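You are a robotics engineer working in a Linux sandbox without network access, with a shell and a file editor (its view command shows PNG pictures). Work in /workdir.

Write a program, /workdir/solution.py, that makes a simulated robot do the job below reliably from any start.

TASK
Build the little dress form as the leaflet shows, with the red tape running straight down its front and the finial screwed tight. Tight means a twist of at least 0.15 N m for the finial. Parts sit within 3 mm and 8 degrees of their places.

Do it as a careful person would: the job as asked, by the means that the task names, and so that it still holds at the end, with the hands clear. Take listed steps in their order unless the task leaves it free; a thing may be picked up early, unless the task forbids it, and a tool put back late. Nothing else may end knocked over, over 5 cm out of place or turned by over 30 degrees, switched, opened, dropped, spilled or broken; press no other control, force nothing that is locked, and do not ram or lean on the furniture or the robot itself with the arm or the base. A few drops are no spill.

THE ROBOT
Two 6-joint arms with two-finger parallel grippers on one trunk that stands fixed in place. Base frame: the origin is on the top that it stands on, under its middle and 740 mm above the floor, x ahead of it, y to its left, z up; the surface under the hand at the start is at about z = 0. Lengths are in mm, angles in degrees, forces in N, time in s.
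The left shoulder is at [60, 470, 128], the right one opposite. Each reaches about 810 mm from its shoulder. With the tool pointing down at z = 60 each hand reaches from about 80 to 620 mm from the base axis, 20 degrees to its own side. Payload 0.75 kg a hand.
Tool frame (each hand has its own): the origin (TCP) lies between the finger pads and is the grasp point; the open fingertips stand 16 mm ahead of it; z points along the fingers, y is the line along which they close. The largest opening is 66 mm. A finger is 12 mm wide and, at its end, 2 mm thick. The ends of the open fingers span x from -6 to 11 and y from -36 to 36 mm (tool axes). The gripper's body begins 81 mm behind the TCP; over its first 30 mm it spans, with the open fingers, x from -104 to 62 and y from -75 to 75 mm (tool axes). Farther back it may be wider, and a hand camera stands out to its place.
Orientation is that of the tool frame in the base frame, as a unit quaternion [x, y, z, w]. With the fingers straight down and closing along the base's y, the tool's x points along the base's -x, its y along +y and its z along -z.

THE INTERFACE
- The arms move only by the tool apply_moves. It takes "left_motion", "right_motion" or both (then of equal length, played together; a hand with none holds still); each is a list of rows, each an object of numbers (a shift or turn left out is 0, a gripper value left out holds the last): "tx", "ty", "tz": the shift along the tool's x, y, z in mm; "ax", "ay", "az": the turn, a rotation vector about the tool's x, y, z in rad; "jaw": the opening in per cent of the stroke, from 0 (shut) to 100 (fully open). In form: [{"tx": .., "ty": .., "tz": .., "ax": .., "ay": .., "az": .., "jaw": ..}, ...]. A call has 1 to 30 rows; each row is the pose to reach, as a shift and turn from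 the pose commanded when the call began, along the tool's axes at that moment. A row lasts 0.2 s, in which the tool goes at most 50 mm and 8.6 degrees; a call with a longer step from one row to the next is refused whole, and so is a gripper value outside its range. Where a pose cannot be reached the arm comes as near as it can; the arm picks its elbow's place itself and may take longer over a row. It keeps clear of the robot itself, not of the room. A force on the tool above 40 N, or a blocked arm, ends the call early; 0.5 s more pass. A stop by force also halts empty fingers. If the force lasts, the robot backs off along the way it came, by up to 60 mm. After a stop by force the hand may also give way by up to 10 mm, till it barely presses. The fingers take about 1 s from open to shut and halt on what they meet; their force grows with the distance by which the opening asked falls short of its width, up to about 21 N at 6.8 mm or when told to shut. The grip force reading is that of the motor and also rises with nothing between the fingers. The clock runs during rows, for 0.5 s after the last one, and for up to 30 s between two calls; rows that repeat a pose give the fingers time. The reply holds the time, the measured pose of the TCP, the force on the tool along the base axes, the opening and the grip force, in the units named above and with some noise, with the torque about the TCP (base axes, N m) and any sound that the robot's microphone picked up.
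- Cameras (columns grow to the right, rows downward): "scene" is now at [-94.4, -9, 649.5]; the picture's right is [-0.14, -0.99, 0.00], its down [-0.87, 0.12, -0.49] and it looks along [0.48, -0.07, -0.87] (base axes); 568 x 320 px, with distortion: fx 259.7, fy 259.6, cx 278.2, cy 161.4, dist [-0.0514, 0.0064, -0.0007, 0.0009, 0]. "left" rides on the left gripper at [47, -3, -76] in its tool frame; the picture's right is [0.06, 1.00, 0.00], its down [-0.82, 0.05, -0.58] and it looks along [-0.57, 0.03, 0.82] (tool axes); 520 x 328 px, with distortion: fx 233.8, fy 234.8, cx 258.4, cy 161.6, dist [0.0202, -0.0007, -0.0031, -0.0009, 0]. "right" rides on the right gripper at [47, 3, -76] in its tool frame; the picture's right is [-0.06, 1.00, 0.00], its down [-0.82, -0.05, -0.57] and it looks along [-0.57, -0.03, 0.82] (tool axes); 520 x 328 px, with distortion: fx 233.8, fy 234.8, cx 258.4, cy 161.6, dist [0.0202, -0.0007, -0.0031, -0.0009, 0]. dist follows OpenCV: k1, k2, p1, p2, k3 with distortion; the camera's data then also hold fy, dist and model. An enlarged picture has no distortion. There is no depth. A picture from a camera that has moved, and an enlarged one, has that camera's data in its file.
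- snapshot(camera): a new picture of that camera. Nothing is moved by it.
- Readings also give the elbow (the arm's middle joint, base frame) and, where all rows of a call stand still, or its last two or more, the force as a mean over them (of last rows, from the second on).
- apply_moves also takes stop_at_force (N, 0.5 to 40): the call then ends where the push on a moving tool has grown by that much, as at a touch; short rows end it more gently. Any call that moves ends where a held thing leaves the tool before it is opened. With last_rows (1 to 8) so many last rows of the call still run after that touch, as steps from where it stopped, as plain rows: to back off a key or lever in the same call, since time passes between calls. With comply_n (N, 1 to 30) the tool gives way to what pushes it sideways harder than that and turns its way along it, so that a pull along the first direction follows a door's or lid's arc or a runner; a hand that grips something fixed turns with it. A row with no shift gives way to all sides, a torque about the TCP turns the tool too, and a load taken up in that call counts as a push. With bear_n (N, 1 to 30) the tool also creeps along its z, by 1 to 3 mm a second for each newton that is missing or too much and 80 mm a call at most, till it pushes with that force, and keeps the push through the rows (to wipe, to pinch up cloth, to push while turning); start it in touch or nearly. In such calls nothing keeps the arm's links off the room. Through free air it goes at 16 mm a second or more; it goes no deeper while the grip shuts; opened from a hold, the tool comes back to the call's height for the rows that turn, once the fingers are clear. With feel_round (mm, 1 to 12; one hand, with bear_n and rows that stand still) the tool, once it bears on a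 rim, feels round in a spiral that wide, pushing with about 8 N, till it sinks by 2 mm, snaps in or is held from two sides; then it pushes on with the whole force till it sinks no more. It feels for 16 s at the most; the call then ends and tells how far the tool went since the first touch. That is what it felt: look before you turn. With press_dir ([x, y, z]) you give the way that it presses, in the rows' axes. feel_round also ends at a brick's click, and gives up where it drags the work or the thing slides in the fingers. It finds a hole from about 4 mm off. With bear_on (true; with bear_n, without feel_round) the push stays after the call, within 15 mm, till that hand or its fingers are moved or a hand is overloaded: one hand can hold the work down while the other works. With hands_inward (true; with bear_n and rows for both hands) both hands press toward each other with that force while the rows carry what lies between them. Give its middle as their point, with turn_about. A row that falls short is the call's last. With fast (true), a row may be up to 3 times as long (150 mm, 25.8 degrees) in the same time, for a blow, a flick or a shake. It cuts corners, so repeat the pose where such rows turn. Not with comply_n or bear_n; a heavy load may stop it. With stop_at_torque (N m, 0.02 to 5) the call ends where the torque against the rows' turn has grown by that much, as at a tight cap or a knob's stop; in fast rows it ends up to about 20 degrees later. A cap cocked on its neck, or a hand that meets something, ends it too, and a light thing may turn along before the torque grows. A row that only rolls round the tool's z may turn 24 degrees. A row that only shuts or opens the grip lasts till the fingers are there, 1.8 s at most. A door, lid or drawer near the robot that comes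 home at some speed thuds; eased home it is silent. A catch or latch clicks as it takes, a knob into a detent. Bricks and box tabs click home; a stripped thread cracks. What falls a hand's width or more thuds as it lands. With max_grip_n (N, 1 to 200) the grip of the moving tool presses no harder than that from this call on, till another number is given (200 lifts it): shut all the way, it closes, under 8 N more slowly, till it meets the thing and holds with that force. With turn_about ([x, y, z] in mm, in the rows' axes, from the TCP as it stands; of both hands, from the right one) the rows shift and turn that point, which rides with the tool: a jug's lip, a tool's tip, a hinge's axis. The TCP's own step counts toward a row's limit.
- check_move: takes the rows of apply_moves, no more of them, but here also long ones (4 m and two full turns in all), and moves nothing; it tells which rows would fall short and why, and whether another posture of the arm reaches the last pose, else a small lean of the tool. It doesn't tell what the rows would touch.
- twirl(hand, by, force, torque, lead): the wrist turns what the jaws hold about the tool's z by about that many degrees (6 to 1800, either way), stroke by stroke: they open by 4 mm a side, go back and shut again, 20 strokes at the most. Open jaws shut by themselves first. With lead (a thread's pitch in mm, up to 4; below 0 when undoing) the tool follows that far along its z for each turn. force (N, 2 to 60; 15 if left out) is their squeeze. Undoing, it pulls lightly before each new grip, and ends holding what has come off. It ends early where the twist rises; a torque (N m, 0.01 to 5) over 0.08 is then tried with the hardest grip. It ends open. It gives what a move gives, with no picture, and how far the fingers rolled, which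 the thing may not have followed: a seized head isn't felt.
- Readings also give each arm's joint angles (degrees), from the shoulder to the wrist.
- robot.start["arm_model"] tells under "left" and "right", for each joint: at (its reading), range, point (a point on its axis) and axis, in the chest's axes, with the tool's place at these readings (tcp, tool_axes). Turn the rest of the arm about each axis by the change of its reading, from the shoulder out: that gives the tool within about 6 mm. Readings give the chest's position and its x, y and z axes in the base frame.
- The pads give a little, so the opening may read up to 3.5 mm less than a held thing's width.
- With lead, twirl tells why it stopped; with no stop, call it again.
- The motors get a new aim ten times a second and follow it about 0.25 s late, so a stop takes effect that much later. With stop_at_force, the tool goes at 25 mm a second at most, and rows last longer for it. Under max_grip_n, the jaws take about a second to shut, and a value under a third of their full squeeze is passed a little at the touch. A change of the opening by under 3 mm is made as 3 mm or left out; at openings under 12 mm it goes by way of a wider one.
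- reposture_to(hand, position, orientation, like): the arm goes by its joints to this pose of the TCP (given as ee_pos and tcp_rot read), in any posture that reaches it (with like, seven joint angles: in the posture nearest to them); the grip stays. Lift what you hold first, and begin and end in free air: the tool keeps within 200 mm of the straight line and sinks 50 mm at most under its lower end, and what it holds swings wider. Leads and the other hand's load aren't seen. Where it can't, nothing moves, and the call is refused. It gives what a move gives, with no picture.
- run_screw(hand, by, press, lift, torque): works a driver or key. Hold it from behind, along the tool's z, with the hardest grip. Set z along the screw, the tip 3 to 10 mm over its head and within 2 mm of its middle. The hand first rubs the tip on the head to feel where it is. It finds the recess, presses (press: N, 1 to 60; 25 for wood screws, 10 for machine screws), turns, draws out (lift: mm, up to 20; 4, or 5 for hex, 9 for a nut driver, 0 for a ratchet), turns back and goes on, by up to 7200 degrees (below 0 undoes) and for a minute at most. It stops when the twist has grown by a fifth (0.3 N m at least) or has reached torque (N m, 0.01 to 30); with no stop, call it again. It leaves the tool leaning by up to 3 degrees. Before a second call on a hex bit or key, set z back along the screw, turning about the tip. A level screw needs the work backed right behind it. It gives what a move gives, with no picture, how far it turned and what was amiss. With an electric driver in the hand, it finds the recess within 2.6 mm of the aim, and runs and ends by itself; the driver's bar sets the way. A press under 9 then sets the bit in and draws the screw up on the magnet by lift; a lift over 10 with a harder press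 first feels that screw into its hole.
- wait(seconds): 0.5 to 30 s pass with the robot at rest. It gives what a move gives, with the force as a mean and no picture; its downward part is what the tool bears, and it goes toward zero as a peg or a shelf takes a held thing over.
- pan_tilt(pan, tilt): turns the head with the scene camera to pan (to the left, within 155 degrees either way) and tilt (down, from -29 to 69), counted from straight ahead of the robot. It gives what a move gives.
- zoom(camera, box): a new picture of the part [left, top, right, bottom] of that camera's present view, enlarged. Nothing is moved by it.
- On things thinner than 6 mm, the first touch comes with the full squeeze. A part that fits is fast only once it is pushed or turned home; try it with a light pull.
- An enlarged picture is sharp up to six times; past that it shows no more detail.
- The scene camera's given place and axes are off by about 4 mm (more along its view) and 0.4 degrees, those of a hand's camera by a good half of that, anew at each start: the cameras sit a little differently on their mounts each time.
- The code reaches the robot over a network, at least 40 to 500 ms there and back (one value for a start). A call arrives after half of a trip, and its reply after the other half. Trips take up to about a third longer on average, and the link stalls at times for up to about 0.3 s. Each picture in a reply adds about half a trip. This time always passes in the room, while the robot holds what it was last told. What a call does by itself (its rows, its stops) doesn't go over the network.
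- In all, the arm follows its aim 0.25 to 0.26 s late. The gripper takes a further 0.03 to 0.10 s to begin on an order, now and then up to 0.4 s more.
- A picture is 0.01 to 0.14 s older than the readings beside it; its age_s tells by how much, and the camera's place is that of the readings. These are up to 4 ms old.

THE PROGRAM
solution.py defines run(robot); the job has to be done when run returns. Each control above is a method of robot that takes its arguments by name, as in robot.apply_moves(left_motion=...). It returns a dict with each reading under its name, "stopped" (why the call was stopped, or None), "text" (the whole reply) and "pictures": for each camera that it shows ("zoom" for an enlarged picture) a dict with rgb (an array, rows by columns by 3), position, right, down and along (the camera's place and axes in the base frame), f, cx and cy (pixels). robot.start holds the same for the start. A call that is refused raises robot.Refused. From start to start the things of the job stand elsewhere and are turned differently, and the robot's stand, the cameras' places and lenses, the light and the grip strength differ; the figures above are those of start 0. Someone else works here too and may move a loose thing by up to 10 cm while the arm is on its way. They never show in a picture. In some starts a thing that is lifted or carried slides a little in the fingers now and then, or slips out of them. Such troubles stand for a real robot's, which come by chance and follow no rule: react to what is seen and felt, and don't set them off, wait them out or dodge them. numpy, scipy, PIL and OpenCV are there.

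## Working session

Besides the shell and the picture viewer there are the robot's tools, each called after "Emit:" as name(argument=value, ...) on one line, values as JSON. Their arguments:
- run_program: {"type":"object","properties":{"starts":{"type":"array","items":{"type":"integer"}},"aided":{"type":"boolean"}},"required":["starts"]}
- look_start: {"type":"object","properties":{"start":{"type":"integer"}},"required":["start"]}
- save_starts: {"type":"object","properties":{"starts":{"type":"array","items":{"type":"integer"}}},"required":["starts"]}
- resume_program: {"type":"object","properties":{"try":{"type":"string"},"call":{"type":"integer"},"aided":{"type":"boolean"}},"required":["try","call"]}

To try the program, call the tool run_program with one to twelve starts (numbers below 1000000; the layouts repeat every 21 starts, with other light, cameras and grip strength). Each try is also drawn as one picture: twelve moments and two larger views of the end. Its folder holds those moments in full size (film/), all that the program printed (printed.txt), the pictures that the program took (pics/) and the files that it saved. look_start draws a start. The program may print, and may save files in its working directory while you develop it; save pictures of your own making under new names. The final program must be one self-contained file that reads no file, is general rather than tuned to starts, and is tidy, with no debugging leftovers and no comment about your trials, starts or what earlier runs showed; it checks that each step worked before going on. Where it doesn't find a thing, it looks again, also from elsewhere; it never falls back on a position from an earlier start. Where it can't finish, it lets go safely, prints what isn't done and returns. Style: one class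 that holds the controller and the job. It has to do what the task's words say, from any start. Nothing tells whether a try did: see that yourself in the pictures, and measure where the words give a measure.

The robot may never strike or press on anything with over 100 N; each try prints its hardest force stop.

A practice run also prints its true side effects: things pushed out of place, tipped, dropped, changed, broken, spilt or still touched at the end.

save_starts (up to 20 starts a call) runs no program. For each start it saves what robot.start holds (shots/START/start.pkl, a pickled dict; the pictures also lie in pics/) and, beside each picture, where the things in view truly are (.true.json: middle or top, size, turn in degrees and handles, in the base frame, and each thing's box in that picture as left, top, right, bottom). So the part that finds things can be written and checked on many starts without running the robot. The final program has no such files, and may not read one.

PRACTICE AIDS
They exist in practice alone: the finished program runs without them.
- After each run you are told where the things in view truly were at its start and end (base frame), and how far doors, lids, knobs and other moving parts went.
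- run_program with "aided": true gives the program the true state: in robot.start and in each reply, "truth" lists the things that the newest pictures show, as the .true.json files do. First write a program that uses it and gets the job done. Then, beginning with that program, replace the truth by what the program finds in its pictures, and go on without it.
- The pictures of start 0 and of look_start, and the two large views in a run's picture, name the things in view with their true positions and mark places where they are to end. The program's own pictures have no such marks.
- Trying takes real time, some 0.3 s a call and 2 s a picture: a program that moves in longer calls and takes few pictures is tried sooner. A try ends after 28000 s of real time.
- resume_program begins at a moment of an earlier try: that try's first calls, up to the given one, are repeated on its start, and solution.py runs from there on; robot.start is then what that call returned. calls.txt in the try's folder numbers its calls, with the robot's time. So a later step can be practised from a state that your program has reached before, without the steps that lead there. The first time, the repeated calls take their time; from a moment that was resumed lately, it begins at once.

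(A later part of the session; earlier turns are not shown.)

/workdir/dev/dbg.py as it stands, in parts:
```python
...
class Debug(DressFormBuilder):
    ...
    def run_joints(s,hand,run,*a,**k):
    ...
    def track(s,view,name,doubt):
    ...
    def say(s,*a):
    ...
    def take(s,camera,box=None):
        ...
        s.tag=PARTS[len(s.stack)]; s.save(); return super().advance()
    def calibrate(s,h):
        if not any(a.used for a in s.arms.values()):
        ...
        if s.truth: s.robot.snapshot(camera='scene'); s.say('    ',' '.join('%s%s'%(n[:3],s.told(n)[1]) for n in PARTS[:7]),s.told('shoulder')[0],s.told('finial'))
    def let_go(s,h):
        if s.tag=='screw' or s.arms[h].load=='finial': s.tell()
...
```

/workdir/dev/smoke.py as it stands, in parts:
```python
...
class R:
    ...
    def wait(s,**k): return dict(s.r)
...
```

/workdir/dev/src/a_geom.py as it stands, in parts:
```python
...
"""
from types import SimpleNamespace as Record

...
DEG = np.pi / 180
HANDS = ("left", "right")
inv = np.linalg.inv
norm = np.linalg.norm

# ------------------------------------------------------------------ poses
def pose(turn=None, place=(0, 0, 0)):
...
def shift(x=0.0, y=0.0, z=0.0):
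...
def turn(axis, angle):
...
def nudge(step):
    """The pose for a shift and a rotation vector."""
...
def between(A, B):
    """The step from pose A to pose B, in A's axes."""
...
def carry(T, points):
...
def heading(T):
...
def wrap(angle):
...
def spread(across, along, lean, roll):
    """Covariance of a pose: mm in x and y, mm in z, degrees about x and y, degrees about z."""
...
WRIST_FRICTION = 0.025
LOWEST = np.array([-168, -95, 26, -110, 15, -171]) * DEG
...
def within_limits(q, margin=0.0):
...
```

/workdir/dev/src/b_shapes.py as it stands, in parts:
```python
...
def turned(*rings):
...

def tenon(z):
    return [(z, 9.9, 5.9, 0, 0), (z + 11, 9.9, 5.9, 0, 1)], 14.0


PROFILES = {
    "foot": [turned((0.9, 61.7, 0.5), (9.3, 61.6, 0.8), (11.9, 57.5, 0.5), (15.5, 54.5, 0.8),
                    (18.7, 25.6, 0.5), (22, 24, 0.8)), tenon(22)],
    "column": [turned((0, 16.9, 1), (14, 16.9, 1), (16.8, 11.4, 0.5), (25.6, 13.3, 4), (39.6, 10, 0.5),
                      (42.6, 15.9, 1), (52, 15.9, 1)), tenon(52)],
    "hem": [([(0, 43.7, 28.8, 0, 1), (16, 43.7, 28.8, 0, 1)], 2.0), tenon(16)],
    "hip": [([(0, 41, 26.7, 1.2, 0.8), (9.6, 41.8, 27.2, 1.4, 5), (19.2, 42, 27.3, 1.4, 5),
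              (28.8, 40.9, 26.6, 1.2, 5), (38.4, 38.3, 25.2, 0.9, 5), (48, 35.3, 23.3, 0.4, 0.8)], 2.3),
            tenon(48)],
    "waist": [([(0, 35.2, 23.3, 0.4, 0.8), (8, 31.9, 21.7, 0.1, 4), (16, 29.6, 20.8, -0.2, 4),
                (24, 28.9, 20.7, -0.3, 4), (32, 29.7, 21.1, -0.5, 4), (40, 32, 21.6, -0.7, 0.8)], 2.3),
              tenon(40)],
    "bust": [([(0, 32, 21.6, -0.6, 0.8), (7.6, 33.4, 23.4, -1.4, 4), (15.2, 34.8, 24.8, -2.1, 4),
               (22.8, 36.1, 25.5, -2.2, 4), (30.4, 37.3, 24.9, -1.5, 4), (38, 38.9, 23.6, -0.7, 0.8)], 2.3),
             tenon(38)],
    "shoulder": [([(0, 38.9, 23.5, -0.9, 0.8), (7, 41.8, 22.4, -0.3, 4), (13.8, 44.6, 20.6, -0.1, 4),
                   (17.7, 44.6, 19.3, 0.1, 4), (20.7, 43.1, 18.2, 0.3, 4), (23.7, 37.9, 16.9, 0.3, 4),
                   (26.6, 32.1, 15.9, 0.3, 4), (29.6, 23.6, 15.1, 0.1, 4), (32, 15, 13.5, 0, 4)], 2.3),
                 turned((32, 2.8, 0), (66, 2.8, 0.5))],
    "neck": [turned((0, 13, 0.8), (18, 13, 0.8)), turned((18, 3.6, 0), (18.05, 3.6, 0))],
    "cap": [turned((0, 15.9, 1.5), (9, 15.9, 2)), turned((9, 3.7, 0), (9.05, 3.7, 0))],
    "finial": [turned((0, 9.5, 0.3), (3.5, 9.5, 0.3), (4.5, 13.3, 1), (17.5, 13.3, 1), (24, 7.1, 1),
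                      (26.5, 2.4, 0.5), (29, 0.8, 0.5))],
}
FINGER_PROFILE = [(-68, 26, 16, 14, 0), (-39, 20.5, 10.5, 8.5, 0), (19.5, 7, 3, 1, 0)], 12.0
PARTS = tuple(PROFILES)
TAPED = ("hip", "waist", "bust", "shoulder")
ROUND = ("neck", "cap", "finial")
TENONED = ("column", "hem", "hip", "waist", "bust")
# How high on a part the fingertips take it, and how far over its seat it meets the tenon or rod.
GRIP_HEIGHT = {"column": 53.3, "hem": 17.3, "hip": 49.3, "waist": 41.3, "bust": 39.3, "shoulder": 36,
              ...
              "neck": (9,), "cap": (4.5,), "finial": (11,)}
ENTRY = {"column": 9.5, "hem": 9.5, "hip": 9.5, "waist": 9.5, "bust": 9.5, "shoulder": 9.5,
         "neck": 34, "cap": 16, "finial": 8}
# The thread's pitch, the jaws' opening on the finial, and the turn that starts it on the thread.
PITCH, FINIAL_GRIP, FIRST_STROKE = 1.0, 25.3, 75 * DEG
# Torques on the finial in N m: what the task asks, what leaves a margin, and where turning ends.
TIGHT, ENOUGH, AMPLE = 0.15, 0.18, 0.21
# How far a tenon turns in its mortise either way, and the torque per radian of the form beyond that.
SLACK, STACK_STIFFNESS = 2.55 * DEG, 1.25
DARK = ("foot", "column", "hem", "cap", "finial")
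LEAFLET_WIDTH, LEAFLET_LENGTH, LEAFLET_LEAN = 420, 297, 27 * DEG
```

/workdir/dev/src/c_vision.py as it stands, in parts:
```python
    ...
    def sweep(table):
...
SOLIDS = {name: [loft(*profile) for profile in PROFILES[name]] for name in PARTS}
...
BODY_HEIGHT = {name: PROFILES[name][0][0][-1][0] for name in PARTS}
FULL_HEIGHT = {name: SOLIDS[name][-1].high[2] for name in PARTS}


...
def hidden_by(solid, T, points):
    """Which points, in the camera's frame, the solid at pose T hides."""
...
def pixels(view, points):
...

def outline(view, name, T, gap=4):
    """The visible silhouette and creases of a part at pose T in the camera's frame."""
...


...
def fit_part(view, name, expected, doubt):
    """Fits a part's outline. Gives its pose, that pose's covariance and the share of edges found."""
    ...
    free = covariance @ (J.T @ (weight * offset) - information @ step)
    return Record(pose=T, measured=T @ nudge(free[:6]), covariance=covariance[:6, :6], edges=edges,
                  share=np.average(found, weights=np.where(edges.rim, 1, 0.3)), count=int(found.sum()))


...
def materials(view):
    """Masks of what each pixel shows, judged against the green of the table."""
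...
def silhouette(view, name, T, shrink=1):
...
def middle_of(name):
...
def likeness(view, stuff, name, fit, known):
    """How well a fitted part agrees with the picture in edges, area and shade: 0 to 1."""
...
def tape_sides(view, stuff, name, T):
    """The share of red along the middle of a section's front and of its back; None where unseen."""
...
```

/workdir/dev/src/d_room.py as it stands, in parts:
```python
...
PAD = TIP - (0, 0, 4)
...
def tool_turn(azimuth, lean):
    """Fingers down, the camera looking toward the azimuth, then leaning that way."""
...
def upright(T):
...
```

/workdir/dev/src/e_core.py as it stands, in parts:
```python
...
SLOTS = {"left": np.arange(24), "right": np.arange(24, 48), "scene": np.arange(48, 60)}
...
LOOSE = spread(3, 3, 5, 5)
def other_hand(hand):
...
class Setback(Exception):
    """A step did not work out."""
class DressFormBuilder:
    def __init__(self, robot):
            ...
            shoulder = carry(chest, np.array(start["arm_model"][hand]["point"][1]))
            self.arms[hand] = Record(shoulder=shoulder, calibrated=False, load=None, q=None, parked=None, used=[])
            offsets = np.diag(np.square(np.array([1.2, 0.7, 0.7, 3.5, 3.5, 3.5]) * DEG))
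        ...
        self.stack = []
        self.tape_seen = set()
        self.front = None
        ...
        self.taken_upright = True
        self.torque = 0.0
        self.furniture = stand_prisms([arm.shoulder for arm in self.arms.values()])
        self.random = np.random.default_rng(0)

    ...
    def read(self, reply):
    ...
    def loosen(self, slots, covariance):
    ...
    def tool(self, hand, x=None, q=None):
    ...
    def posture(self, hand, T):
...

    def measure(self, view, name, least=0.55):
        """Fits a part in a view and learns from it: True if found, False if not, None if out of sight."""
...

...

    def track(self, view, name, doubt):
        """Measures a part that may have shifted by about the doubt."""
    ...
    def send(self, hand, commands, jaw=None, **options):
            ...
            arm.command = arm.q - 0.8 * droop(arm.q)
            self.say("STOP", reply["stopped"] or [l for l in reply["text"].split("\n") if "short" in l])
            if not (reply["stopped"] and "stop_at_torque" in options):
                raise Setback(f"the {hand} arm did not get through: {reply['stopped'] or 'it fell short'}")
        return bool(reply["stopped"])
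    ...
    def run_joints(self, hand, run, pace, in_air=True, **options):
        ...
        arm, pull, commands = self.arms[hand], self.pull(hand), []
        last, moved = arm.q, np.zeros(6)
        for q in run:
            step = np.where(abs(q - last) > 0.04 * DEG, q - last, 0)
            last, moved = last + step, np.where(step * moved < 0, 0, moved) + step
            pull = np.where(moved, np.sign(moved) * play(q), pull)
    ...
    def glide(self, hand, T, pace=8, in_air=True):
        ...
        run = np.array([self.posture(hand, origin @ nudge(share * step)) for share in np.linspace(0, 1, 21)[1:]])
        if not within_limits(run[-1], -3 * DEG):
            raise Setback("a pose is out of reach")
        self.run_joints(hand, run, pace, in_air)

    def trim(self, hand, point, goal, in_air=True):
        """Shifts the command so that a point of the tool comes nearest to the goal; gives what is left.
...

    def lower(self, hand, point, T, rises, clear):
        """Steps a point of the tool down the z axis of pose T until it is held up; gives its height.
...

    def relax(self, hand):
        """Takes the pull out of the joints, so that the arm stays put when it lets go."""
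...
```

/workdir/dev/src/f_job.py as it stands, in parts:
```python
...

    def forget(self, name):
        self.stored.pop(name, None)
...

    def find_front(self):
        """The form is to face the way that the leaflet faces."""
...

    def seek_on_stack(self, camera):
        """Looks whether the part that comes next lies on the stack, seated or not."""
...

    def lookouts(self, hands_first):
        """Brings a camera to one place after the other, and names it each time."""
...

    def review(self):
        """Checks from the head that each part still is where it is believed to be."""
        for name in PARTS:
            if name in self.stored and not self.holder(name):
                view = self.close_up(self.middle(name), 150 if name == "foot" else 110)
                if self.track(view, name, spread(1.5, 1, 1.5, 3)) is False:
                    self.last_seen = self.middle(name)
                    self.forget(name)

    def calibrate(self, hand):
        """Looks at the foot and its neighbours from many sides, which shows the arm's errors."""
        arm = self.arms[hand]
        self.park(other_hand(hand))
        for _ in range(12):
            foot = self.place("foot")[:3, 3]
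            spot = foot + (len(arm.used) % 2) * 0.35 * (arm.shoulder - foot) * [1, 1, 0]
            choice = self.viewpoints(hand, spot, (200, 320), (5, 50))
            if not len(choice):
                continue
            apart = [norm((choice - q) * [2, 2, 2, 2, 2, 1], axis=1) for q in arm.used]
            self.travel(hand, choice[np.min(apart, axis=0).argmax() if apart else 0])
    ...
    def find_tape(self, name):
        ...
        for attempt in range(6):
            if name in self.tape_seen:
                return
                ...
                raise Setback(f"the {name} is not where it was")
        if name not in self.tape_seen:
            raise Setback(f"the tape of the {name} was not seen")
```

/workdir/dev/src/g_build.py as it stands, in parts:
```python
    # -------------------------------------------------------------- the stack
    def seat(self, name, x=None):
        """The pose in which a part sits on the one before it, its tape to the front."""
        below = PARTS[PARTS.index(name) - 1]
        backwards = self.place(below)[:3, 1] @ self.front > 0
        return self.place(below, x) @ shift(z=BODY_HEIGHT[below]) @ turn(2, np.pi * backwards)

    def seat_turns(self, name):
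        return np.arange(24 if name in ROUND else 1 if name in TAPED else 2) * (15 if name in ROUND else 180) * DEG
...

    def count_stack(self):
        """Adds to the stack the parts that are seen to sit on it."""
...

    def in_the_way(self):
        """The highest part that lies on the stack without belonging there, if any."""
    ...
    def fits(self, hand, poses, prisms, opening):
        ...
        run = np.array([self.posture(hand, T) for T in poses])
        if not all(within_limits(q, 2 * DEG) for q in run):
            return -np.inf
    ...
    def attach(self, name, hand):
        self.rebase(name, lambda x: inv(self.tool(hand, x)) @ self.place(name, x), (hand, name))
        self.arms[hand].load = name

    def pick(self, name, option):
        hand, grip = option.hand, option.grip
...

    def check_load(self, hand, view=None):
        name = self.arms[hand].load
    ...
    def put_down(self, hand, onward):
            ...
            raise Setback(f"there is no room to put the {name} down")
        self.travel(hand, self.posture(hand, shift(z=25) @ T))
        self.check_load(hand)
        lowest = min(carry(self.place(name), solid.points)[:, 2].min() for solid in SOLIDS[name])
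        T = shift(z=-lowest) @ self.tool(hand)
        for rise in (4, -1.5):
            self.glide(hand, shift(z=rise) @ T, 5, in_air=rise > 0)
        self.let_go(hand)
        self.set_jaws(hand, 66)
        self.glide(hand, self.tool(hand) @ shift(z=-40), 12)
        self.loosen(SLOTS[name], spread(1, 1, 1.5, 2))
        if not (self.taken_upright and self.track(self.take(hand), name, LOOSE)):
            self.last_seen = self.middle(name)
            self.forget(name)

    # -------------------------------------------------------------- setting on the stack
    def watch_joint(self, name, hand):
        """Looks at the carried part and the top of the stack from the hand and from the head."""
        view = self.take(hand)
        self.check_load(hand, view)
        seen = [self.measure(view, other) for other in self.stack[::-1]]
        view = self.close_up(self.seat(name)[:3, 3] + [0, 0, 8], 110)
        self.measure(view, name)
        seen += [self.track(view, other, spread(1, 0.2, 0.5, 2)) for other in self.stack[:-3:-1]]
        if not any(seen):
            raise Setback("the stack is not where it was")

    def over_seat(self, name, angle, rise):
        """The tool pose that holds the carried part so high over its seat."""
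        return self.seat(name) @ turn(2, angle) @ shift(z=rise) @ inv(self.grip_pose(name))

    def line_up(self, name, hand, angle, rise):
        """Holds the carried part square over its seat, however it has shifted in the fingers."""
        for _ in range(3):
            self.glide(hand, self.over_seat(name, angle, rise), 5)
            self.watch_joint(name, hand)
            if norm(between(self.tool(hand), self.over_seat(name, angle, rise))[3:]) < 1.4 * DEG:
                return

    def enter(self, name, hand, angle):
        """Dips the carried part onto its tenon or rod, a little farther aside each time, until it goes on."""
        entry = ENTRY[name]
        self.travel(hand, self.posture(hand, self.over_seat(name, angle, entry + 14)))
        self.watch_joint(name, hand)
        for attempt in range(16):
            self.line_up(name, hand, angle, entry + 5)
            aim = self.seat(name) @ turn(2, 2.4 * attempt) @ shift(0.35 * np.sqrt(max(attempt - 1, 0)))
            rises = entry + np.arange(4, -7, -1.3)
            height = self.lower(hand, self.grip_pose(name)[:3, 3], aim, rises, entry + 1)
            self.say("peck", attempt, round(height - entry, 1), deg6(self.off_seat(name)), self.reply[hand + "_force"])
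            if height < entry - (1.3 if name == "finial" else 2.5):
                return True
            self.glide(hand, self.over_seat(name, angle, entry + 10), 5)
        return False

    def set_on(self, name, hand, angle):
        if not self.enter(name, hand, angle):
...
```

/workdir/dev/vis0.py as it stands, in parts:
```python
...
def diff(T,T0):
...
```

```bash
cd /workdir/dev; cp -r src src_old3; cp dbg.py dbg_old3.py; python3 - <<'E'
import re
def sub(f,a,b,n=1):
    s=open(f).read(); assert s.count(a)>=1,(f,a); assert n==0 or s.count(a)==n,(f,a,s.count(a)); open(f,'w').write(s.replace(a,b))
def cut(f,a,b,new):
    s=open(f).read(); i=s.index(a); j=s.index(b,i) if b else len(s); open(f,'w').write(s[:i]+new+s[j:])
f='src/b_shapes.py'
cut(f,'def tenon(z):','FINGER_PROFILE','''def tenon(z):
    return [(z, 9.9, 6, 0, 0), (z + 11, 10, 6, 0, 1.5)], 11.0


PROFILES = {
    "foot": [turned((0.9, 61.7, 0.5), (9.3, 61.6, 0.8), (11.9, 57.5, 0.5), (15.5, 54.5, 0.8),
                    (18.7, 25.6, 0.5), (22, 24, 0.8)), tenon(22)],
    "column": [turned((0, 17, 0.7), (13.6, 17, 1.2), (16.9, 11.3, 0.9), (25.7, 13.5, 3.4), (39.1, 9.8, 0.5),
                      (42.6, 15.9, 0.6), (52, 15.9, 0.8)), tenon(52)],
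    "hem": [([(0, 44, 29, 0, 2), (16, 44, 29, 0, 2)], 2.0), tenon(16)],
    "hip": [([(0, 41.4, 26.5, 1.1, 2), (9.6, 41.9, 27, 1.2, 5), (19.2, 42.1, 27.2, 1.4, 5),
              (28.8, 40.9, 26.7, 1.2, 5), (38.4, 38, 25.1, 0.9, 5), (48, 35.3, 23.3, 0.3, 0.7)], 2.3),
            tenon(48)],
    "waist": [([(0, 35.4, 23.4, 0.4, 1), (8, 32.7, 22.1, 0.2, 4), (16, 29.9, 20.8, -0.2, 4),
                (24, 28.6, 20.8, -0.4, 4), (32, 29.7, 20.9, -0.5, 4), (40, 31.9, 21.7, -0.7, 0.6)], 2.3),
              tenon(40)],
    "bust": [([(0, 31.8, 21.8, -0.6, 0.8), (7.6, 33.3, 23.1, -1.3, 4), (15.2, 34.4, 25.2, -2, 4),
               (22.8, 36, 25.7, -2.5, 4), (30.4, 37.2, 25.1, -1.7, 4), (38, 38.9, 23.6, -0.7, 0.8)], 2.3),
             tenon(38)],
    "shoulder": [([(0, 38.7, 23.6, -0.8, 0.8), (6.2, 41.2, 22.8, -0.2, 4), (13.3, 44.6, 20.7, 0.1, 4),
                   (17.9, 44.9, 19.3, 0.3, 4), (19.7, 43.1, 18.7, 0.5, 4), (23.4, 38.1, 17.1, 0.6, 4),
                   (26.2, 31.9, 16.1, 0.6, 4), (29.1, 23.3, 15, 0.3, 4), (31, 15.7, 14.2, 0.2, 4)], 2.3),
                 turned((31, 2.7, 0), (66, 2.7, 0.7))],
    "neck": [turned((0, 13, 1.2), (18, 13, 0.6)), turned((18, 3.6, 0), (18.05, 3.6, 0))],
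    "cap": [turned((0, 16, 2.7), (9, 16, 2)), turned((9, 3.7, 0), (9.05, 3.7, 0))],
    "finial": [turned((0, 9.9, 0.4), (3.2, 9.9, 0.4), (5, 13.35, 0.4), (17.9, 13.35, 0.5), (23.8, 8.1, 0.8),
                      (26.2, 2.7, 3), (29, 0.2, 0.1))],
}
''')
cut(f,'ENTRY =','DARK =','''ENTRY = {"column": 9.5, "hem": 9.5, "hip": 9.5, "waist": 9.5, "bust": 9.5, "shoulder": 9.5,
         "neck": 35, "cap": 17, "finial": 8}
# The thread's length and pitch, the jaws' opening on the finial, and the turn that starts it on the thread.
THREAD, PITCH, FINIAL_GRIP, FIRST_STROKE = 6.0, 1.0, 25.3, 75 * DEG
# Torques on the finial in N m: what the task asks, what leaves a margin, and where turning ends.
TIGHT, ENOUGH, AMPLE = 0.15, 0.185, 0.22
# How far a tenon turns in its mortise either way, and the torque per radian of the form beyond that.
SLACK, STACK_STIFFNESS = 2.55 * DEG, 1.25
''')
f='src/c_vision.py'
sub(f,'FULL_HEIGHT = {name: SOLIDS[name][-1].high[2] for name in PARTS}\n','')
sub(f,'def outline(view','''def blending(view, name, points):
    """Which points of a part, in the camera's frame, are seen against another part of its shade."""
    behind = points * (1 + 120 / norm(points, axis=1, keepdims=True))
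    return np.any([hidden_by(solid, place, behind) for owner, solid, place in view.solids
                   if owner not in (None, name) and (owner in DARK) == (name in DARK)], axis=0)


def outline(view''')
sub(f,'''    return Record(pose=T, measured=T @ nudge(free[:6]), covariance=covariance[:6, :6], edges=edges,
                  share=np.average(found, weights=np.where(edges.rim, 1, 0.3)), count=int(found.sum()))''','''    clear = edges.rim & ~blending(view, name, carry(T, edges.points))
    return Record(pose=T, measured=T @ nudge(free[:6]), covariance=covariance[:6, :6], edges=edges,
                  share=np.average(found, weights=np.where(clear, 1, 0.3)), count=int(found.sum()))''')
f='src/e_core.py'
sub(f,'''Record(shoulder=shoulder, calibrated=False, load=None, q=None, parked=None, used=[])''','''Record(shoulder=shoulder, q=None, parked=None, load=None, width=0.0,
                                     calibrated=False, used=[])''')
sub(f,'self.tape_seen = set()','self.tape = {}')
sub(f,'        self.torque = 0.0\n','        self.snug = self.straight = False\n        self.torques = []\n')
cut(f,'    def measure(self','    def track(self','''    def measure(self, view, name):
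        """Fits a part in a view and learns from it: True if found, False if not, None if too little shows."""
        def relative(x):
            return inv(self.camera(view.camera, x)) @ self.place(name, x)

        expected, names = relative(self.x), (view.camera, name)
        at = pixels(view, expected[:3, 3])
        if expected[2, 3] < 30 or (abs(at - view.size / 2) > view.size).any():
            return None
        self.furnish(view)
        J = self.slopes(lambda x: between(expected, relative(x)), self.x, names)[1]
        fit = fit_part(view, name, expected, J @ self.P @ J.T)
        if fit is None or (fit.count < 15 and len(fit.edges.points) < 30):
            return None
        found = fit.share > 0.55 and self.learn(lambda x: between(fit.measured, relative(x)), names,
                                                fit.covariance + spread(0.08, 0.08, 0.1, 0.1), 30) < 30
        if found and name in TAPED and self.tape.get(name) != "seen":
            self.read_tape(view, name)
        return bool(found)

    def read_tape(self, view, name):
        """Notes where a section's tape is, seen or inferred from a plain side, and turns the belief to match."""
        sides = tape_sides(view, materials(view), name, inv(self.camera(view.camera)) @ self.place(name))
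        red = [share is not None and share > 0.6 for share in sides]
        plain = [share is not None and share < 0.1 and name not in self.tape for share in sides]
        if (red[0] or plain[1]) != (red[1] or plain[0]):
            self.tape[name] = "seen" if any(red) else "inferred"
            if red[1] or plain[0]:
                offset = 2 * np.mean(SOLIDS[name][0].rows[:, 3])
                self.rebase(name, lambda x: self.grip_pose(name, x) @ shift(y=offset) @ turn(2, np.pi), (name,))
                self.loosen(SLOTS[name], spread(1.5, 0.1, 0.1, 1.5))
                self.unstack(name)
                self.measure(view, name)

''')
sub(f,'''            self.say("STOP", reply["stopped"] or [l for l in reply["text"].split("\\n") if "short" in l])\n''','')
sub(f,'''        last, moved = arm.q, np.zeros(6)
''','''        last, moved = arm.q, np.zeros(6)
        if not within_limits(run[-1], -3 * DEG) or abs(np.diff(run, axis=0, prepend=[last])).max() > 20 * DEG:
            raise Setback("a pose is out of reach")
''')
sub(f,'''        if not within_limits(run[-1], -3 * DEG):
            raise Setback("a pose is out of reach")
        self.run_joints(hand, run, pace, in_air)''','''        if norm(step[3:]) > 60 * DEG:
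            raise Setback("the hand would have to turn too far")
        self.run_joints(hand, run, pace, in_air)''')
cut(f,'    def lower(self','    def relax','''    def lower(self, hand, point, T, rises, clear, give=3.2):
        """Steps a point of the tool down the z axis of pose T until it lags by the give; returns its height.

        Above the clear height it touches nothing.
        """
        for rise in rises:
            lag = self.trim(hand, point, (T @ shift(z=rise))[:3, 3], rise > clear)[2]
            if rise < clear and lag > give:
                break
        return rise + lag

''')
f='src/f_job.py'
cut(f,'    def forget(self','    def find_front','''    def unstack(self, name):
        """No longer counts a part, nor those above it, as built in."""
        if name in self.stack:
            del self.stack[self.stack.index(name):]
            self.snug = self.straight = False
            self.torques = []

    def forget(self, name):
        self.last_seen = self.middle(name)
        self.unstack(name)
        self.tape.pop(name, None)
        del self.stored[name]

''')
s=open(f).read(); s=re.sub(r'        self\.say\("identify".*\n','',s); open(f,'w').write(s)
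cut(f,'    def seek_on_stack','    def lookouts','''    def perches(self, name):
        """Poses in which a part may lie on the stack, each with its doubt: seated, raised or tipped."""
        seat, entry = self.seat(name), ENTRY[name]
        found = [(seat @ turn(2, angle) @ shift(z=rise), LOOSE / 4)
                 for angle in (0, np.pi)[:1 + (name in TAPED)] for rise in (0, entry / 2, entry)]
        return found + [(seat @ nudge((0, 0, entry - 2, tilt * np.cos(way), tilt * np.sin(way), 0)), spread(2, 2, 9, 3))
                        for tilt in (20 * DEG, 50 * DEG) for way in np.arange(8) * 45 * DEG]

    def seek_on_stack(self, camera):
        """Looks whether the part that comes next lies on the stack, seated or not."""
        self.count_stack()
        while self.stack and len(self.stack) < len(PARTS) and PARTS[len(self.stack)] in self.missing():
            name = PARTS[len(self.stack)]
            box = self.box(camera, carry(self.seat(name), middle_of(name)), 130)
            if box is None:
                return
            view = self.take(camera, box)
            self.furnish(view)
            eye, stuff, known, found = self.camera(camera), materials(view), self.known_pixels(view), [(0, None)]
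            for T, doubt in self.perches(name):
                fit = fit_part(view, name, inv(eye) @ T, doubt)
                if fit:
                    score = likeness(view, stuff, name, fit, known & (silhouette(view, name, fit.pose) == 0))
                    found.append((score - 0.05 * (T[2, 2] < 0.99), eye @ fit.pose))
            score, T = max(found, key=lambda guess: guess[0])
            if score < 0.62:
                return
            self.adopt(view, name, T)
            self.count_stack()
            if name not in self.stack:
                return

''')
cut(f,'    def review(self','    def calibrate','''    def review(self):
        """Checks from the head that the loose parts and the top of the stack are where they were."""
        def look(name, doubt):
            return self.track(self.close_up(self.middle(name), 150 if name == "foot" else 110), name, doubt)

        if self.stack[1:]:
            look("foot", spread(3, 0.1, 0.05, 0.1))
            self.expect_stack()
        loose = [name for name in self.stored if name not in self.stack and not self.holder(name)]
        for name in loose + self.stack[::-1]:
            found = look(name, spread(1.5, 1, 1.5, 3))
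            if found is False:
                for gone in self.stack[self.stack.index(name):] if name in self.stack else [name]:
                    self.forget(gone)
            elif found and name in self.stack:
                if self.sits(name):
                    return
                self.unstack(name)

''')
sub(f,'if name in self.tape_seen:','if name in self.tape:')
sub(f,'if name not in self.tape_seen:','if name not in self.tape:')
cut(f,'    def seat(self','    def seat_turns','''    def seat(self, name, x=None):
        """The pose in which a part sits on its tenon or on the rod, its tape to the front."""
        below = PARTS[PARTS.index(BEARER[name]):PARTS.index(name)]
        backwards = self.place(below[0])[:3, 1] @ self.front > 0
        return self.place(below[0], x) @ shift(z=sum(map(BODY_HEIGHT.get, below))) @ turn(2, np.pi * backwards)

''')
cut(f,'    def count_stack','    def in_the_way','''    def sits(self, name):
        if name == "foot":
            return True
        off, high = self.off_seat(name), ENTRY[name] + 1 if name == "finial" else 3
        return norm(off[:2]) < 3 and -3 < off[2] < high and norm(off[3:]) < 7 * DEG

    def count_stack(self):
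        """Adds to the stack the parts that are seen to sit on it."""
        for name in PARTS[len(self.stack):]:
            if name not in self.stored or self.holder(name) or not self.sits(name):
                return
            if name not in ("foot", "finial"):
                self.learn(lambda x: self.off_seat(name, x), (name, BEARER[name]), spread(0.5, 0.15, 0.2, 3))
            self.stack.append(name)

    def expect_stack(self, twist=None, screwed=0.0):
        """Believes the stack to stand true within its slack, each tenon twisted and the finial screwed by so much."""
        offsets = {name: inv(self.seat(name)) @ self.place(name) for name in self.stack[1:]}
        for name, T in offsets.items():
            angle, height, doubt = heading(T), 0, spread(0.45, 0.1, 0.1, 1.8)
            if twist is not None and name not in ROUND:
                angle = np.pi * round(angle / np.pi) + twist
            if name == "finial":
                height = np.clip(T[2, 3] - PITCH * screwed / (2 * np.pi), 0, THREAD)
                doubt = spread(0.2, 0.8, 0.3, 1)
            self.rebase(name, lambda x: self.seat(name, x) @ turn(2, angle) @ shift(z=height), (BEARER[name],))
            self.loosen(SLOTS[name], doubt)

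''')
sub('src/b_shapes.py','# How high on a part','''# The part whose tenon or rod holds a part in line.
BEARER = {name: "shoulder" if name in ROUND else below for below, name in zip(PARTS, PARTS[1:])}
# How high on a part''')
f='src/g_build.py'
sub(f,'''        if not all(within_limits(q, 2 * DEG) for q in run):''','''        if not all(within_limits(q, 2 * DEG) for q in run) or np.ptp(run[:, 5]) > np.pi:''')
s=open(f).read(); s=re.sub(r' *self\.say\(.*\n','',s); open(f,'w').write(s)
sub(f,'''        self.arms[hand].load = name

''','''        self.arms[hand].load, self.arms[hand].width = name, self.arms[hand].opening

''')
cut(f,'    def check_load','    def let_go','''    def has_hold(self, hand):
        arm = self.arms[hand]
        return arm.opening > max(2, 0.4 * arm.width)

    def check_load(self, hand, view=None):
        name = self.arms[hand].load
        self.loosen(SLOTS[name], spread(0.2, 0.3, 0.3, 0.3))
        if not (self.has_hold(hand) and self.track(view or self.take(hand), name, 2 * LOOSE)):
            raise Setback(f"the {name} is not seen in the hand")

''')
cut(f,'''        self.travel(hand, self.posture(hand, shift(z=25) @ T))''','    # ---------------------------------------------------------','''        self.travel(hand, self.posture(hand, shift(z=25) @ T))
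        seen = self.track(self.take(hand), name, 2 * LOOSE)
        lowest = min(carry(self.place(name), solid.points)[:, 2].min() for solid in SOLIDS[name])
        spot = shift(*carry(self.tool(hand), TIP) - (0, 0, lowest))
        self.lower(hand, TIP, spot, np.arange(7 if seen else 22, -6, -2.5), 3 if seen else 20)
        self.let_go(hand)
        self.set_jaws(hand, 66)
        self.glide(hand, self.tool(hand) @ shift(z=-40), 12)
        self.loosen(SLOTS[name], spread(1, 1, 1.5, 2))
        if not (self.taken_upright and self.track(self.take(hand), name, LOOSE)):
            self.forget(name)

''')
cut(f,'    def watch_joint',None,'''    def watch_joint(self, name, hand):
        """Looks at the carried part and the top of the stack from the hand and from the head."""
        view = self.take(hand)
        self.check_load(hand, view)
        seen = [self.measure(view, other) for other in self.stack[::-1]]
        view = self.close_up(self.seat(name)[:3, 3] + [0, 0, 8], 110)
        seen += [self.track(view, other, spread(1, 0.2, 0.5, 2)) for other in self.stack[:-4:-1]]
        if not any(seen):
            raise Setback("the stack is not where it was")
        self.track(view, name, spread(1.5, 1.5, 2, 2))

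    def over_seat(self, name, angle, rise):
        """The tool pose that holds the carried part so high over its seat."""
        return self.seat(name) @ turn(2, angle) @ shift(z=rise) @ inv(self.grip_pose(name))

    def line_up(self, name, hand, angle, rise):
        """Holds the carried part square over its seat, however it has shifted in the fingers."""
        for _ in range(3):
            self.glide(hand, self.over_seat(name, angle, rise), 5)
            self.watch_joint(name, hand)
            amiss = between(self.tool(hand), self.over_seat(name, angle, rise))
            if norm(amiss[:3]) < 4 and norm(amiss[3:]) < 1.4 * DEG:
                return

    def dip(self, name, hand, attempt):
        """Lowers the carried part onto its tenon or rod, farther aside at each attempt; True if it goes home."""
        entry, point = ENTRY[name], self.grip_pose(name)[:3, 3]
        aim = self.seat(name) @ turn(2, 2.4 * attempt) @ shift(0.45 * np.sqrt(max(attempt - 1, 0)))
        height = self.lower(hand, point, aim, entry + np.arange(4, -7, -1.3), entry + 1)
        if name == "finial":
            return height < THREAD + 0.9 + 0.2 * attempt
        if height > entry - 2.5:
            return False
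        aim = self.seat(name) @ shift(*self.off_seat(name)[:2] / 2)
        self.lower(hand, point, aim, np.append(np.arange(height - 2.5, 0, -3), (-1.5, -3.5)), np.inf, 4.5)
        self.loosen(SLOTS[name], spread(0.3, 0.3, 0.5, 0.5))
        self.track(self.take(hand), name, LOOSE)
        return self.off_seat(name)[2] < 3.5 and norm(self.off_seat(name)[3:5]) < 7 * DEG

    def set_on(self, name, hand, angle):
        self.travel(hand, self.posture(hand, self.over_seat(name, angle, ENTRY[name] + 14)))
        self.watch_joint(name, hand)
        for attempt in range(14):
            self.line_up(name, hand, angle, ENTRY[name] + 5)
            if self.dip(name, hand, attempt):
                break
            self.glide(hand, shift(z=ENTRY[name] + 10 - self.off_seat(name)[2]) @ self.tool(hand), 5)
        else:
            self.put_down(hand, True)
            raise Setback(f"the {name} does not go on")
        if name == "finial":
            rise = self.off_seat(name)[2] - 2.5
            self.sweep(hand, lambda angle: self.over_seat(name, angle, rise), angle, angle - FIRST_STROKE)
            self.expect_stack(-SLACK)
        self.let_go(hand)
        self.glide(hand, shift(z=14) @ self.tool(hand), 8)
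        self.set_jaws(hand, 66)
        self.confirm_seated(name, hand)

    def confirm_seated(self, name, hand):
        self.loosen(SLOTS[name], spread(0.7, 1, 1, 1.5))
        for other in self.stack[1:]:
            self.loosen(SLOTS[other], spread(0.2, 0.02, 0.05, 0.7))
        if self.tape.get(name) == "inferred":
            del self.tape[name]
        if self.track(self.take(hand), name, LOOSE):
            if name in TAPED:
                self.find_tape(name)
            self.count_stack()
        if name not in self.stack:
            raise Setback(f"the {name} does not sit right")
''')
E
cat > src/h_screw.py <<'E'

    # -------------------------------------------------------------- screwing the finial
    def at_finial(self, azimuth, lean, rise=0.0):
        """The tool pose with the fingers on either side of the finial, well clear of the cap."""
        return shift(*self.seat("finial")[:3, 3] + (0, 0, 13.5 + rise)) @ tool_turn(azimuth, lean) @ shift(*-PAD)

    def azimuth(self, plan):
        """Where the hand stands round the rod, counted like the plan's angles."""
        return plan.middle + wrap(heading(self.tool(plan.hand) @ turn(2, np.pi / 2)) - np.pi / 2 - plan.middle)

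    def stroke_plan(self):
        """The hand and lean that can turn the finial farthest in one stroke, with that stroke's middle and span."""
        prisms, azimuths, plans = self.things(but=ROUND), np.arange(144) * -5 * DEG, []
        for hand in HANDS:
            for lean in np.arange(-30, 31, 5) * DEG:
                run = np.array([self.posture(hand, self.at_finial(azimuth, lean, 4)) for azimuth in azimuths])
                good = [within_limits(q, 8 * DEG) for q in run] & (self.room(hand, run, prisms, 50) > 10)
                for first in range(72):
                    stroke = run[first:first + np.argmin(np.append(good[first:first + 35], False))]
                    if len(stroke) > 12 and abs(np.diff(stroke, axis=0)).max() < 1:
                        span, bend = (len(stroke) - 1) * 5 * DEG, stroke[:, 2].mean() - LOWEST[2]
                        merit = span - 2 * abs(lean) - 2 * np.exp(-bend / (12 * DEG)) - 0.1 * abs(stroke[:, 5].mean())
                        plans.append(Record(merit=merit, hand=hand, lean=lean, span=span,
                                            middle=azimuths[first] - span / 2))
        if not plans:
            raise Setback("no hand can turn the finial")
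        return max(plans, key=lambda plan: plan.merit)

    def circle(self, plan, start, end, rise=-1.0, **options):
        """Carries the fingers round the rod, bearing down lightly unless raised; True if the torque ended that."""
        return self.sweep(plan.hand, lambda azimuth: self.at_finial(azimuth, plan.lean, rise), start, end,
                          rise > 0, **options)

    def watch_top(self, hand, from_head=True):
        """Looks where the top of the form stands."""
        def shows_top(view):
            seen = [self.measure(view, name) for name in ("shoulder", "neck", "cap")]
            return self.track(view, "finial", spread(1, 1.5, 1, 0)), any(seen)

        finial, rest = shows_top(self.take(hand))
        if from_head or not (finial and rest):
            again = shows_top(self.close_up(self.middle("neck"), 110))
            finial, rest = finial or again[0], rest or again[1]
        if not (finial and rest and self.sits("finial")):
            raise Setback("the top of the form is not where it was")

    def straddle(self, plan):
        """Brings the open fingers down on either side of the finial."""
        self.park(other_hand(plan.hand))
        self.set_jaws(plan.hand, 66)
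        self.travel(plan.hand, self.posture(plan.hand, self.at_finial(plan.middle, plan.lean, 22)))
        self.watch_top(plan.hand)
        self.glide(plan.hand, self.at_finial(plan.middle, plan.lean, 4), 5)
        self.set_jaws(plan.hand, FINIAL_GRIP + 17)

    def pinch(self, plan, azimuth):
        """Takes a new grip on the finial; from there the hand draws it over the middle of the foot."""
        self.circle(plan, self.azimuth(plan), azimuth, 3)
        self.watch_top(plan.hand, from_head=self.snug)
        for _ in range(4):
            if norm(self.trim(plan.hand, PAD, carry(self.at_finial(azimuth, plan.lean), PAD))) < 1.2:
                break
        self.set_jaws(plan.hand, 0)
        if abs(self.arms[plan.hand].opening - FINIAL_GRIP) > 1.0:
            raise Setback("the fingers do not sit on the finial")
        self.expect_stack()

    def run_down(self, plan):
        """Screws the finial on by one stroke, which ends early where it gets snug."""
        start = plan.middle + plan.span / 2
        self.pinch(plan, start)
        self.snug = self.circle(plan, start, start - plan.span, stop_at_torque=0.07)
        self.expect_stack(-SLACK, start - self.azimuth(plan))

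    def twist_felt(self, hand):
        """The torque with which the hand turns the finial, without the wrist's own friction."""
        moments = [self.reply[hand + "_moment"]]
        moments += [self.read(self.robot.wait(seconds=0.5))[hand + "_moment"] for _ in range(2)]
        axis = self.tool(hand)[:3, 2]
        return (np.mean(moments, axis=0) @ axis + WRIST_FRICTION) / axis[2]

    def wrench(self, plan):
        """Turns the snug finial on by small steps, until the torque is ample or the fingers slip."""
        arm, azimuths = self.arms[plan.hand], plan.middle + np.append(21, np.arange(15, -22, -3)) * DEG
        self.pinch(plan, azimuths[0])
        felt, peak, opening = [0.0], 0.0, arm.opening
        for start, end in zip(azimuths, azimuths[1:]):
            self.circle(plan, start, end)
            felt.append(self.twist_felt(plan.hand))
            peak = max(peak, np.mean(felt[-2:]))
            if peak > AMPLE or (peak > 0.13 and felt[-1] < peak - 0.04) or arm.opening < opening - 0.7:
                break
        self.snug = peak > 0.08
        self.torques += [peak] * int(self.snug)
        self.circle(plan, end, end + max(felt[-1], 0.02) / STACK_STIFFNESS)
        self.expect_stack(-SLACK)

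    def tight_enough(self):
        """Whether to stop tightening; the more often that was tried, the less margin is asked."""
        wanted = ENOUGH if len(self.torques) < 3 else TIGHT + 0.015 if len(self.torques) < 6 else 0
        return max(self.torques, default=0) > wanted

    def twist_of(self, name):
        """How far a part is turned from the line of the foot's tenon."""
        return wrap(2 * (heading(self.place(name)) - heading(self.place("foot")))) / 2

    def straighten(self, plan):
        """Turns the wound-up form back by its finial, within the slack of the tenons, until the tape is in line."""
        for _ in range(4):
            now = self.azimuth(plan)
            self.circle(plan, now, now - self.twist_of("shoulder"))
            self.expect_stack(0)
            self.watch_top(plan.hand)
            if abs(self.twist_of("shoulder")) < 1.5 * DEG:
                break
        self.straight = True

    def tighten(self):
        """Screws the finial down stroke by stroke, tightens it and turns the form straight again."""
        plan = self.stroke_plan()
        self.straddle(plan)
        self.snug = self.snug or self.off_seat("finial")[2] < 0.7
        if self.tight_enough():
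            self.pinch(plan, plan.middle)
        else:
            for _ in range(int(1.5 * THREAD / PITCH * 2 * np.pi / plan.span) + 8):
                (self.wrench if self.snug else self.run_down)(plan)
                if self.tight_enough():
                    break
                self.let_go(plan.hand)
            else:
                raise Setback("the finial does not get tight")
        self.straighten(plan)
        self.let_go(plan.hand)
E
cat > src/i_steps.py <<'E'

    # -------------------------------------------------------------- the steps in their order
    def advance(self):
        """Brings the next part one step nearer to its seat."""
        wanted = PARTS[len(self.stack)]
        name = next((arm.load for arm in self.arms.values() if arm.load), None) or self.in_the_way() or wanted
        onward = name == wanted
        if not self.holder(name):
            if onward and name in TAPED and upright(self.place(name)):
                self.find_tape(name)
            self.pick(name, self.choose_grip(name, onward))
        hand = self.holder(name)
        cost, angle = self.seat_plan(name, hand, inv(self.grip_pose(name))) if onward else (np.inf, 0)
        if np.isfinite(cost) and self.taken_upright and not self.in_the_way():
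            self.set_on(name, hand, angle)
        else:
            self.put_down(hand, onward)

    def withdraw(self, hand):
        """Lifts a hand from whatever it is at; a part that it has lost is taken as missing."""
        arm = self.arms[hand]
        if arm.load and not self.has_hold(hand):
            self.forget(arm.load)
            arm.load = None
        if not arm.load and arm.opening < 60:
            self.let_go(hand)
        for rise in () if self.is_parked(hand) else (45, 30, 15):
            if within_limits(self.posture(hand, shift(z=rise) @ self.tool(hand))):
                self.glide(hand, shift(z=rise) @ self.tool(hand), 8)
                break
        if not arm.load and arm.opening < 60:
            self.set_jaws(hand, 66)

    def recover(self, keep_load):
        """Gets the hands clear and finds out how things stand; a part still held is kept or put down."""
        for hand in sorted(HANDS, key=self.is_parked):
            self.withdraw(hand)
            if self.arms[hand].load:
                if keep_load:
                    return
                self.put_down(hand, False)
            self.park(hand)
        self.review()

    def faults(self):
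        """What is not done, as far as was last seen and felt."""
        if len(self.stack) < len(PARTS):
            return ["not built in: " + ", ".join(PARTS[len(self.stack):])]
        checks = {"the finial is not tight": max(self.torques, default=0) > TIGHT,
                  "the finial is not down on the cap": self.off_seat("finial")[2] < 3,
                  "the tape does not run straight": abs(self.twist_of("shoulder")) < 5 * DEG}
        return [fault for fault, passed in checks.items() if not passed]

    def step(self):
        """Does what comes next; True once the form is seen to be finished, with the hands clear."""
        if self.front is None:
            self.clear_view()
            self.find_front()
        self.survey(hands_first=len(self.failed_grips) % 3 == 2)
        for hand in HANDS:
            if len(self.arms[hand].used) < 7:
                self.calibrate(hand)
        if len(self.stack) < len(PARTS):
            self.advance()
            return False
        if not self.straight:
            self.tighten()
        self.recover(keep_load=False)
        if self.faults():
            self.straight = False
            raise Setback("; ".join(self.faults()))
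        return True

    def build(self):
        mishaps, setbacks, reason = (Setback, self.robot.Refused, np.linalg.LinAlgError), 0, "too many steps"
        for _ in range(70):
            try:
                if setbacks:
                    self.recover(keep_load=setbacks == 1)
                if self.step():
                    print(f"The dress form is built, its finial tightened with {max(self.torques):.2f} N m.")
                    return
                setbacks = 0
            except mishaps as mishap:
                setbacks, reason = setbacks + 1, mishap
                if setbacks > 6:
                    break
        for _ in range(3):
            with suppress(*mishaps):
                self.recover(keep_load=False)
                break
        print(f"Gave up ({reason}). Not done: {'; '.join(self.faults()) or 'the last check'}.")
E
cat > src/z_run.py <<'E'


def run(robot):
    DressFormBuilder(robot).build()
E
python3 - <<'E'
def sub(f,a,b,n=1):
    s=open(f).read(); assert s.count(a)==n,(f,a,s.count(a)); open(f,'w').write(s.replace(a,b))
sub('src/a_geom.py','from types import','from contextlib import suppress\nfrom types import')
sub('src/e_core.py','    def trim(self','''    def sweep(self, hand, pose_at, start, end, in_air=False, **options):
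        """Takes the tool through the poses for a range of angles; True if the torque ended that."""
        run = np.array([self.posture(hand, pose_at(angle)) for angle in np.linspace(start, end, 41)[1:]])
        return self.run_joints(hand, run, 42 if abs(end - start) > 1 else 15, in_air, **options)

    def trim(self''')
E
cat smoke.py
```

```text
"""stand-in for the robot (play model, still pictures): catches plain errors"""
import pickle,sys,os,json,glob,numpy as np,cv2,runpy
from scipy.spatial.transform import Rotation as Rot
st=int(sys.argv[1]); S=pickle.load(open(f'/workdir/shots/{st}/start.pkl','rb'))
G=runpy.run_path('/workdir/solution.py'); globals().update({k:G[k] for k in 'forward backward nudge between droop play pose quaternion_matrix DEG norm ROW_KEYS'.split()})
tr=[]
for f in glob.glob(f'/workdir/shots/{st}/pics/*.true.json'): tr+=json.load(open(f)).get('things',[])
S['truth']=tr; rng=np.random.default_rng(st)
class R:
    start=S; Refused=KeyError
    def __init__(s):
        s.r=dict(S); s.sh={}; s.q={}; s.c={}; s.aim={}
        for h in('left','right'):
            s.sh[h]=np.add(S['chest position'],S['arm_model'][h]['point'][1]); s.q[h]=backward(s.sh[h],pose(quaternion_matrix(S[h+'_tcp_rot']),S[h+'_ee_pos']))
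            s.c[h]=forward(s.sh[h],s.q[h]-droop(s.q[h])); s.aim[h]=s.c[h].copy()
    def apply_moves(s,**k):
        for h in('left','right'):
            c0=s.c[h]
            for w in k.get(h+'_motion',[]):
                c=c0@nudge(np.array([w.get(x,0) for x in ROW_KEYS])); d=between(s.c[h],c); assert norm(d[:3])<50 and norm(d[3:])<8.6*DEG,d; s.c[h]=c
                n=c@nudge(rng.normal(0,[.3]*3+[.13*DEG]*3)); d=between(s.aim[h],n)
                if norm(d[:3])>.8: s.aim[h][:3,3]=n[:3,3]
                if norm(d[3:])>.5*DEG: s.aim[h]=n
                a=backward(s.sh[h],s.aim[h])
                for _ in range(2): q=s.q[h]; g=droop(a); s.q[h]=np.clip(q,a+g-play(a),a+g+play(a))
                T=forward(s.sh[h],s.q[h]); s.r[h+'_ee_pos']=T[:3,3].round(1); s.r[h+'_tcp_rot']=Rot.from_matrix(T[:3,:3]).as_quat().round(3)
        return dict(s.r)
    def pan_tilt(s,**k): return dict(s.r)
    def check_move(s,**k): return {'text':''}
    def wait(s,**k): return dict(s.r)
    def snapshot(s,camera): return {'pictures':{camera:S['pictures'][camera]}}
    def zoom(s,camera,box): return {'pictures':{'zoom':S['pictures'][camera]}}
d=f'/workdir/runs/sim_start{st}'; os.makedirs(d,exist_ok=True); os.chdir(d)
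G['run'](R())Traceback (most recent call last):
  File "<stdin>", line 193, in <module>
  File "<stdin>", line 5, in cut
ValueError: substring not found
```

```bash
cd /workdir/dev; grep -n 'def \|tape_seen' src/f_job.py; diff -q src/g_build.py src_old3/g_build.py; tail -c 300 src/f_job.py; head -30 src/g_build.py
```

```text
2:    def is_parked(self, hand):
6:    def park(self, hand):
12:    def clear_view(self):
20:    def viewpoints(self, hand, point, distances, slants, azimuths=(-np.pi, np.pi)):
30:    def hover(self, point, distances, slants, azimuths=(-np.pi, np.pi)):
40:    def missing(self):
43:    def unstack(self, name):
50:    def forget(self, name):
56:    def find_front(self):
67:    def known_pixels(self, view):
75:    def adopt(self, view, name, T):
89:    def identify(self, camera, point):
107:    def perches(self, name):
115:    def seek_on_stack(self, camera):
139:    def lookouts(self, hands_first):
151:    def survey(self, hands_first=False):
166:    def review(self):
168:        def look(name, doubt):
185:    def calibrate(self, hand):
206:    def find_tape(self, name):
ame), (150, 260), (35, 65), (azimuth - 0.7, azimuth + 0.7))
            if hand and self.track(self.take(hand), name, LOOSE) is False:
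                raise Setback(f"the {name} is not where it was")
        if name not in self.tape:
            raise Setback(f"the tape of the {name} was not seen")

    # -------------------------------------------------------------- the stack
    def seat(self, name, x=None):
        """The pose in which a part sits on the one before it, its tape to the front."""
        below = PARTS[PARTS.index(name) - 1]
        backwards = self.place(below)[:3, 1] @ self.front > 0
        return self.place(below, x) @ shift(z=BODY_HEIGHT[below]) @ turn(2, np.pi * backwards)

    def seat_turns(self, name):
        return np.arange(24 if name in ROUND else 1 if name in TAPED else 2) * (15 if name in ROUND else 180) * DEG

    def off_seat(self, name, x=None):
        """A part's step from its seat; a turn that makes no difference to it is left out."""
        T = inv(self.seat(name, x)) @ self.place(name, x)
        angle = heading(T) if name in ROUND else 0 if name in TAPED else np.pi * round(heading(T) / np.pi)
        return step_of(T @ turn(2, -angle))

    def count_stack(self):
        """Adds to the stack the parts that are seen to sit on it."""
        for name in PARTS[len(self.stack):]:
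            if name not in self.stored or self.holder(name):
                return
            if name != "foot":
                off = self.off_seat(name)
                high = ENTRY[name] + 1 if name == "finial" else 3
                if norm(off[:2]) > 3 or not -3 < off[2] < high or norm(off[3:]) > 7 * DEG:
                    return
                if name != "finial":
                    self.learn(lambda x: self.off_seat(name, x), (name, self.stack[-1]), spread(0.5, 0.15, 0.2, 3))
            self.stack.append(name)
```

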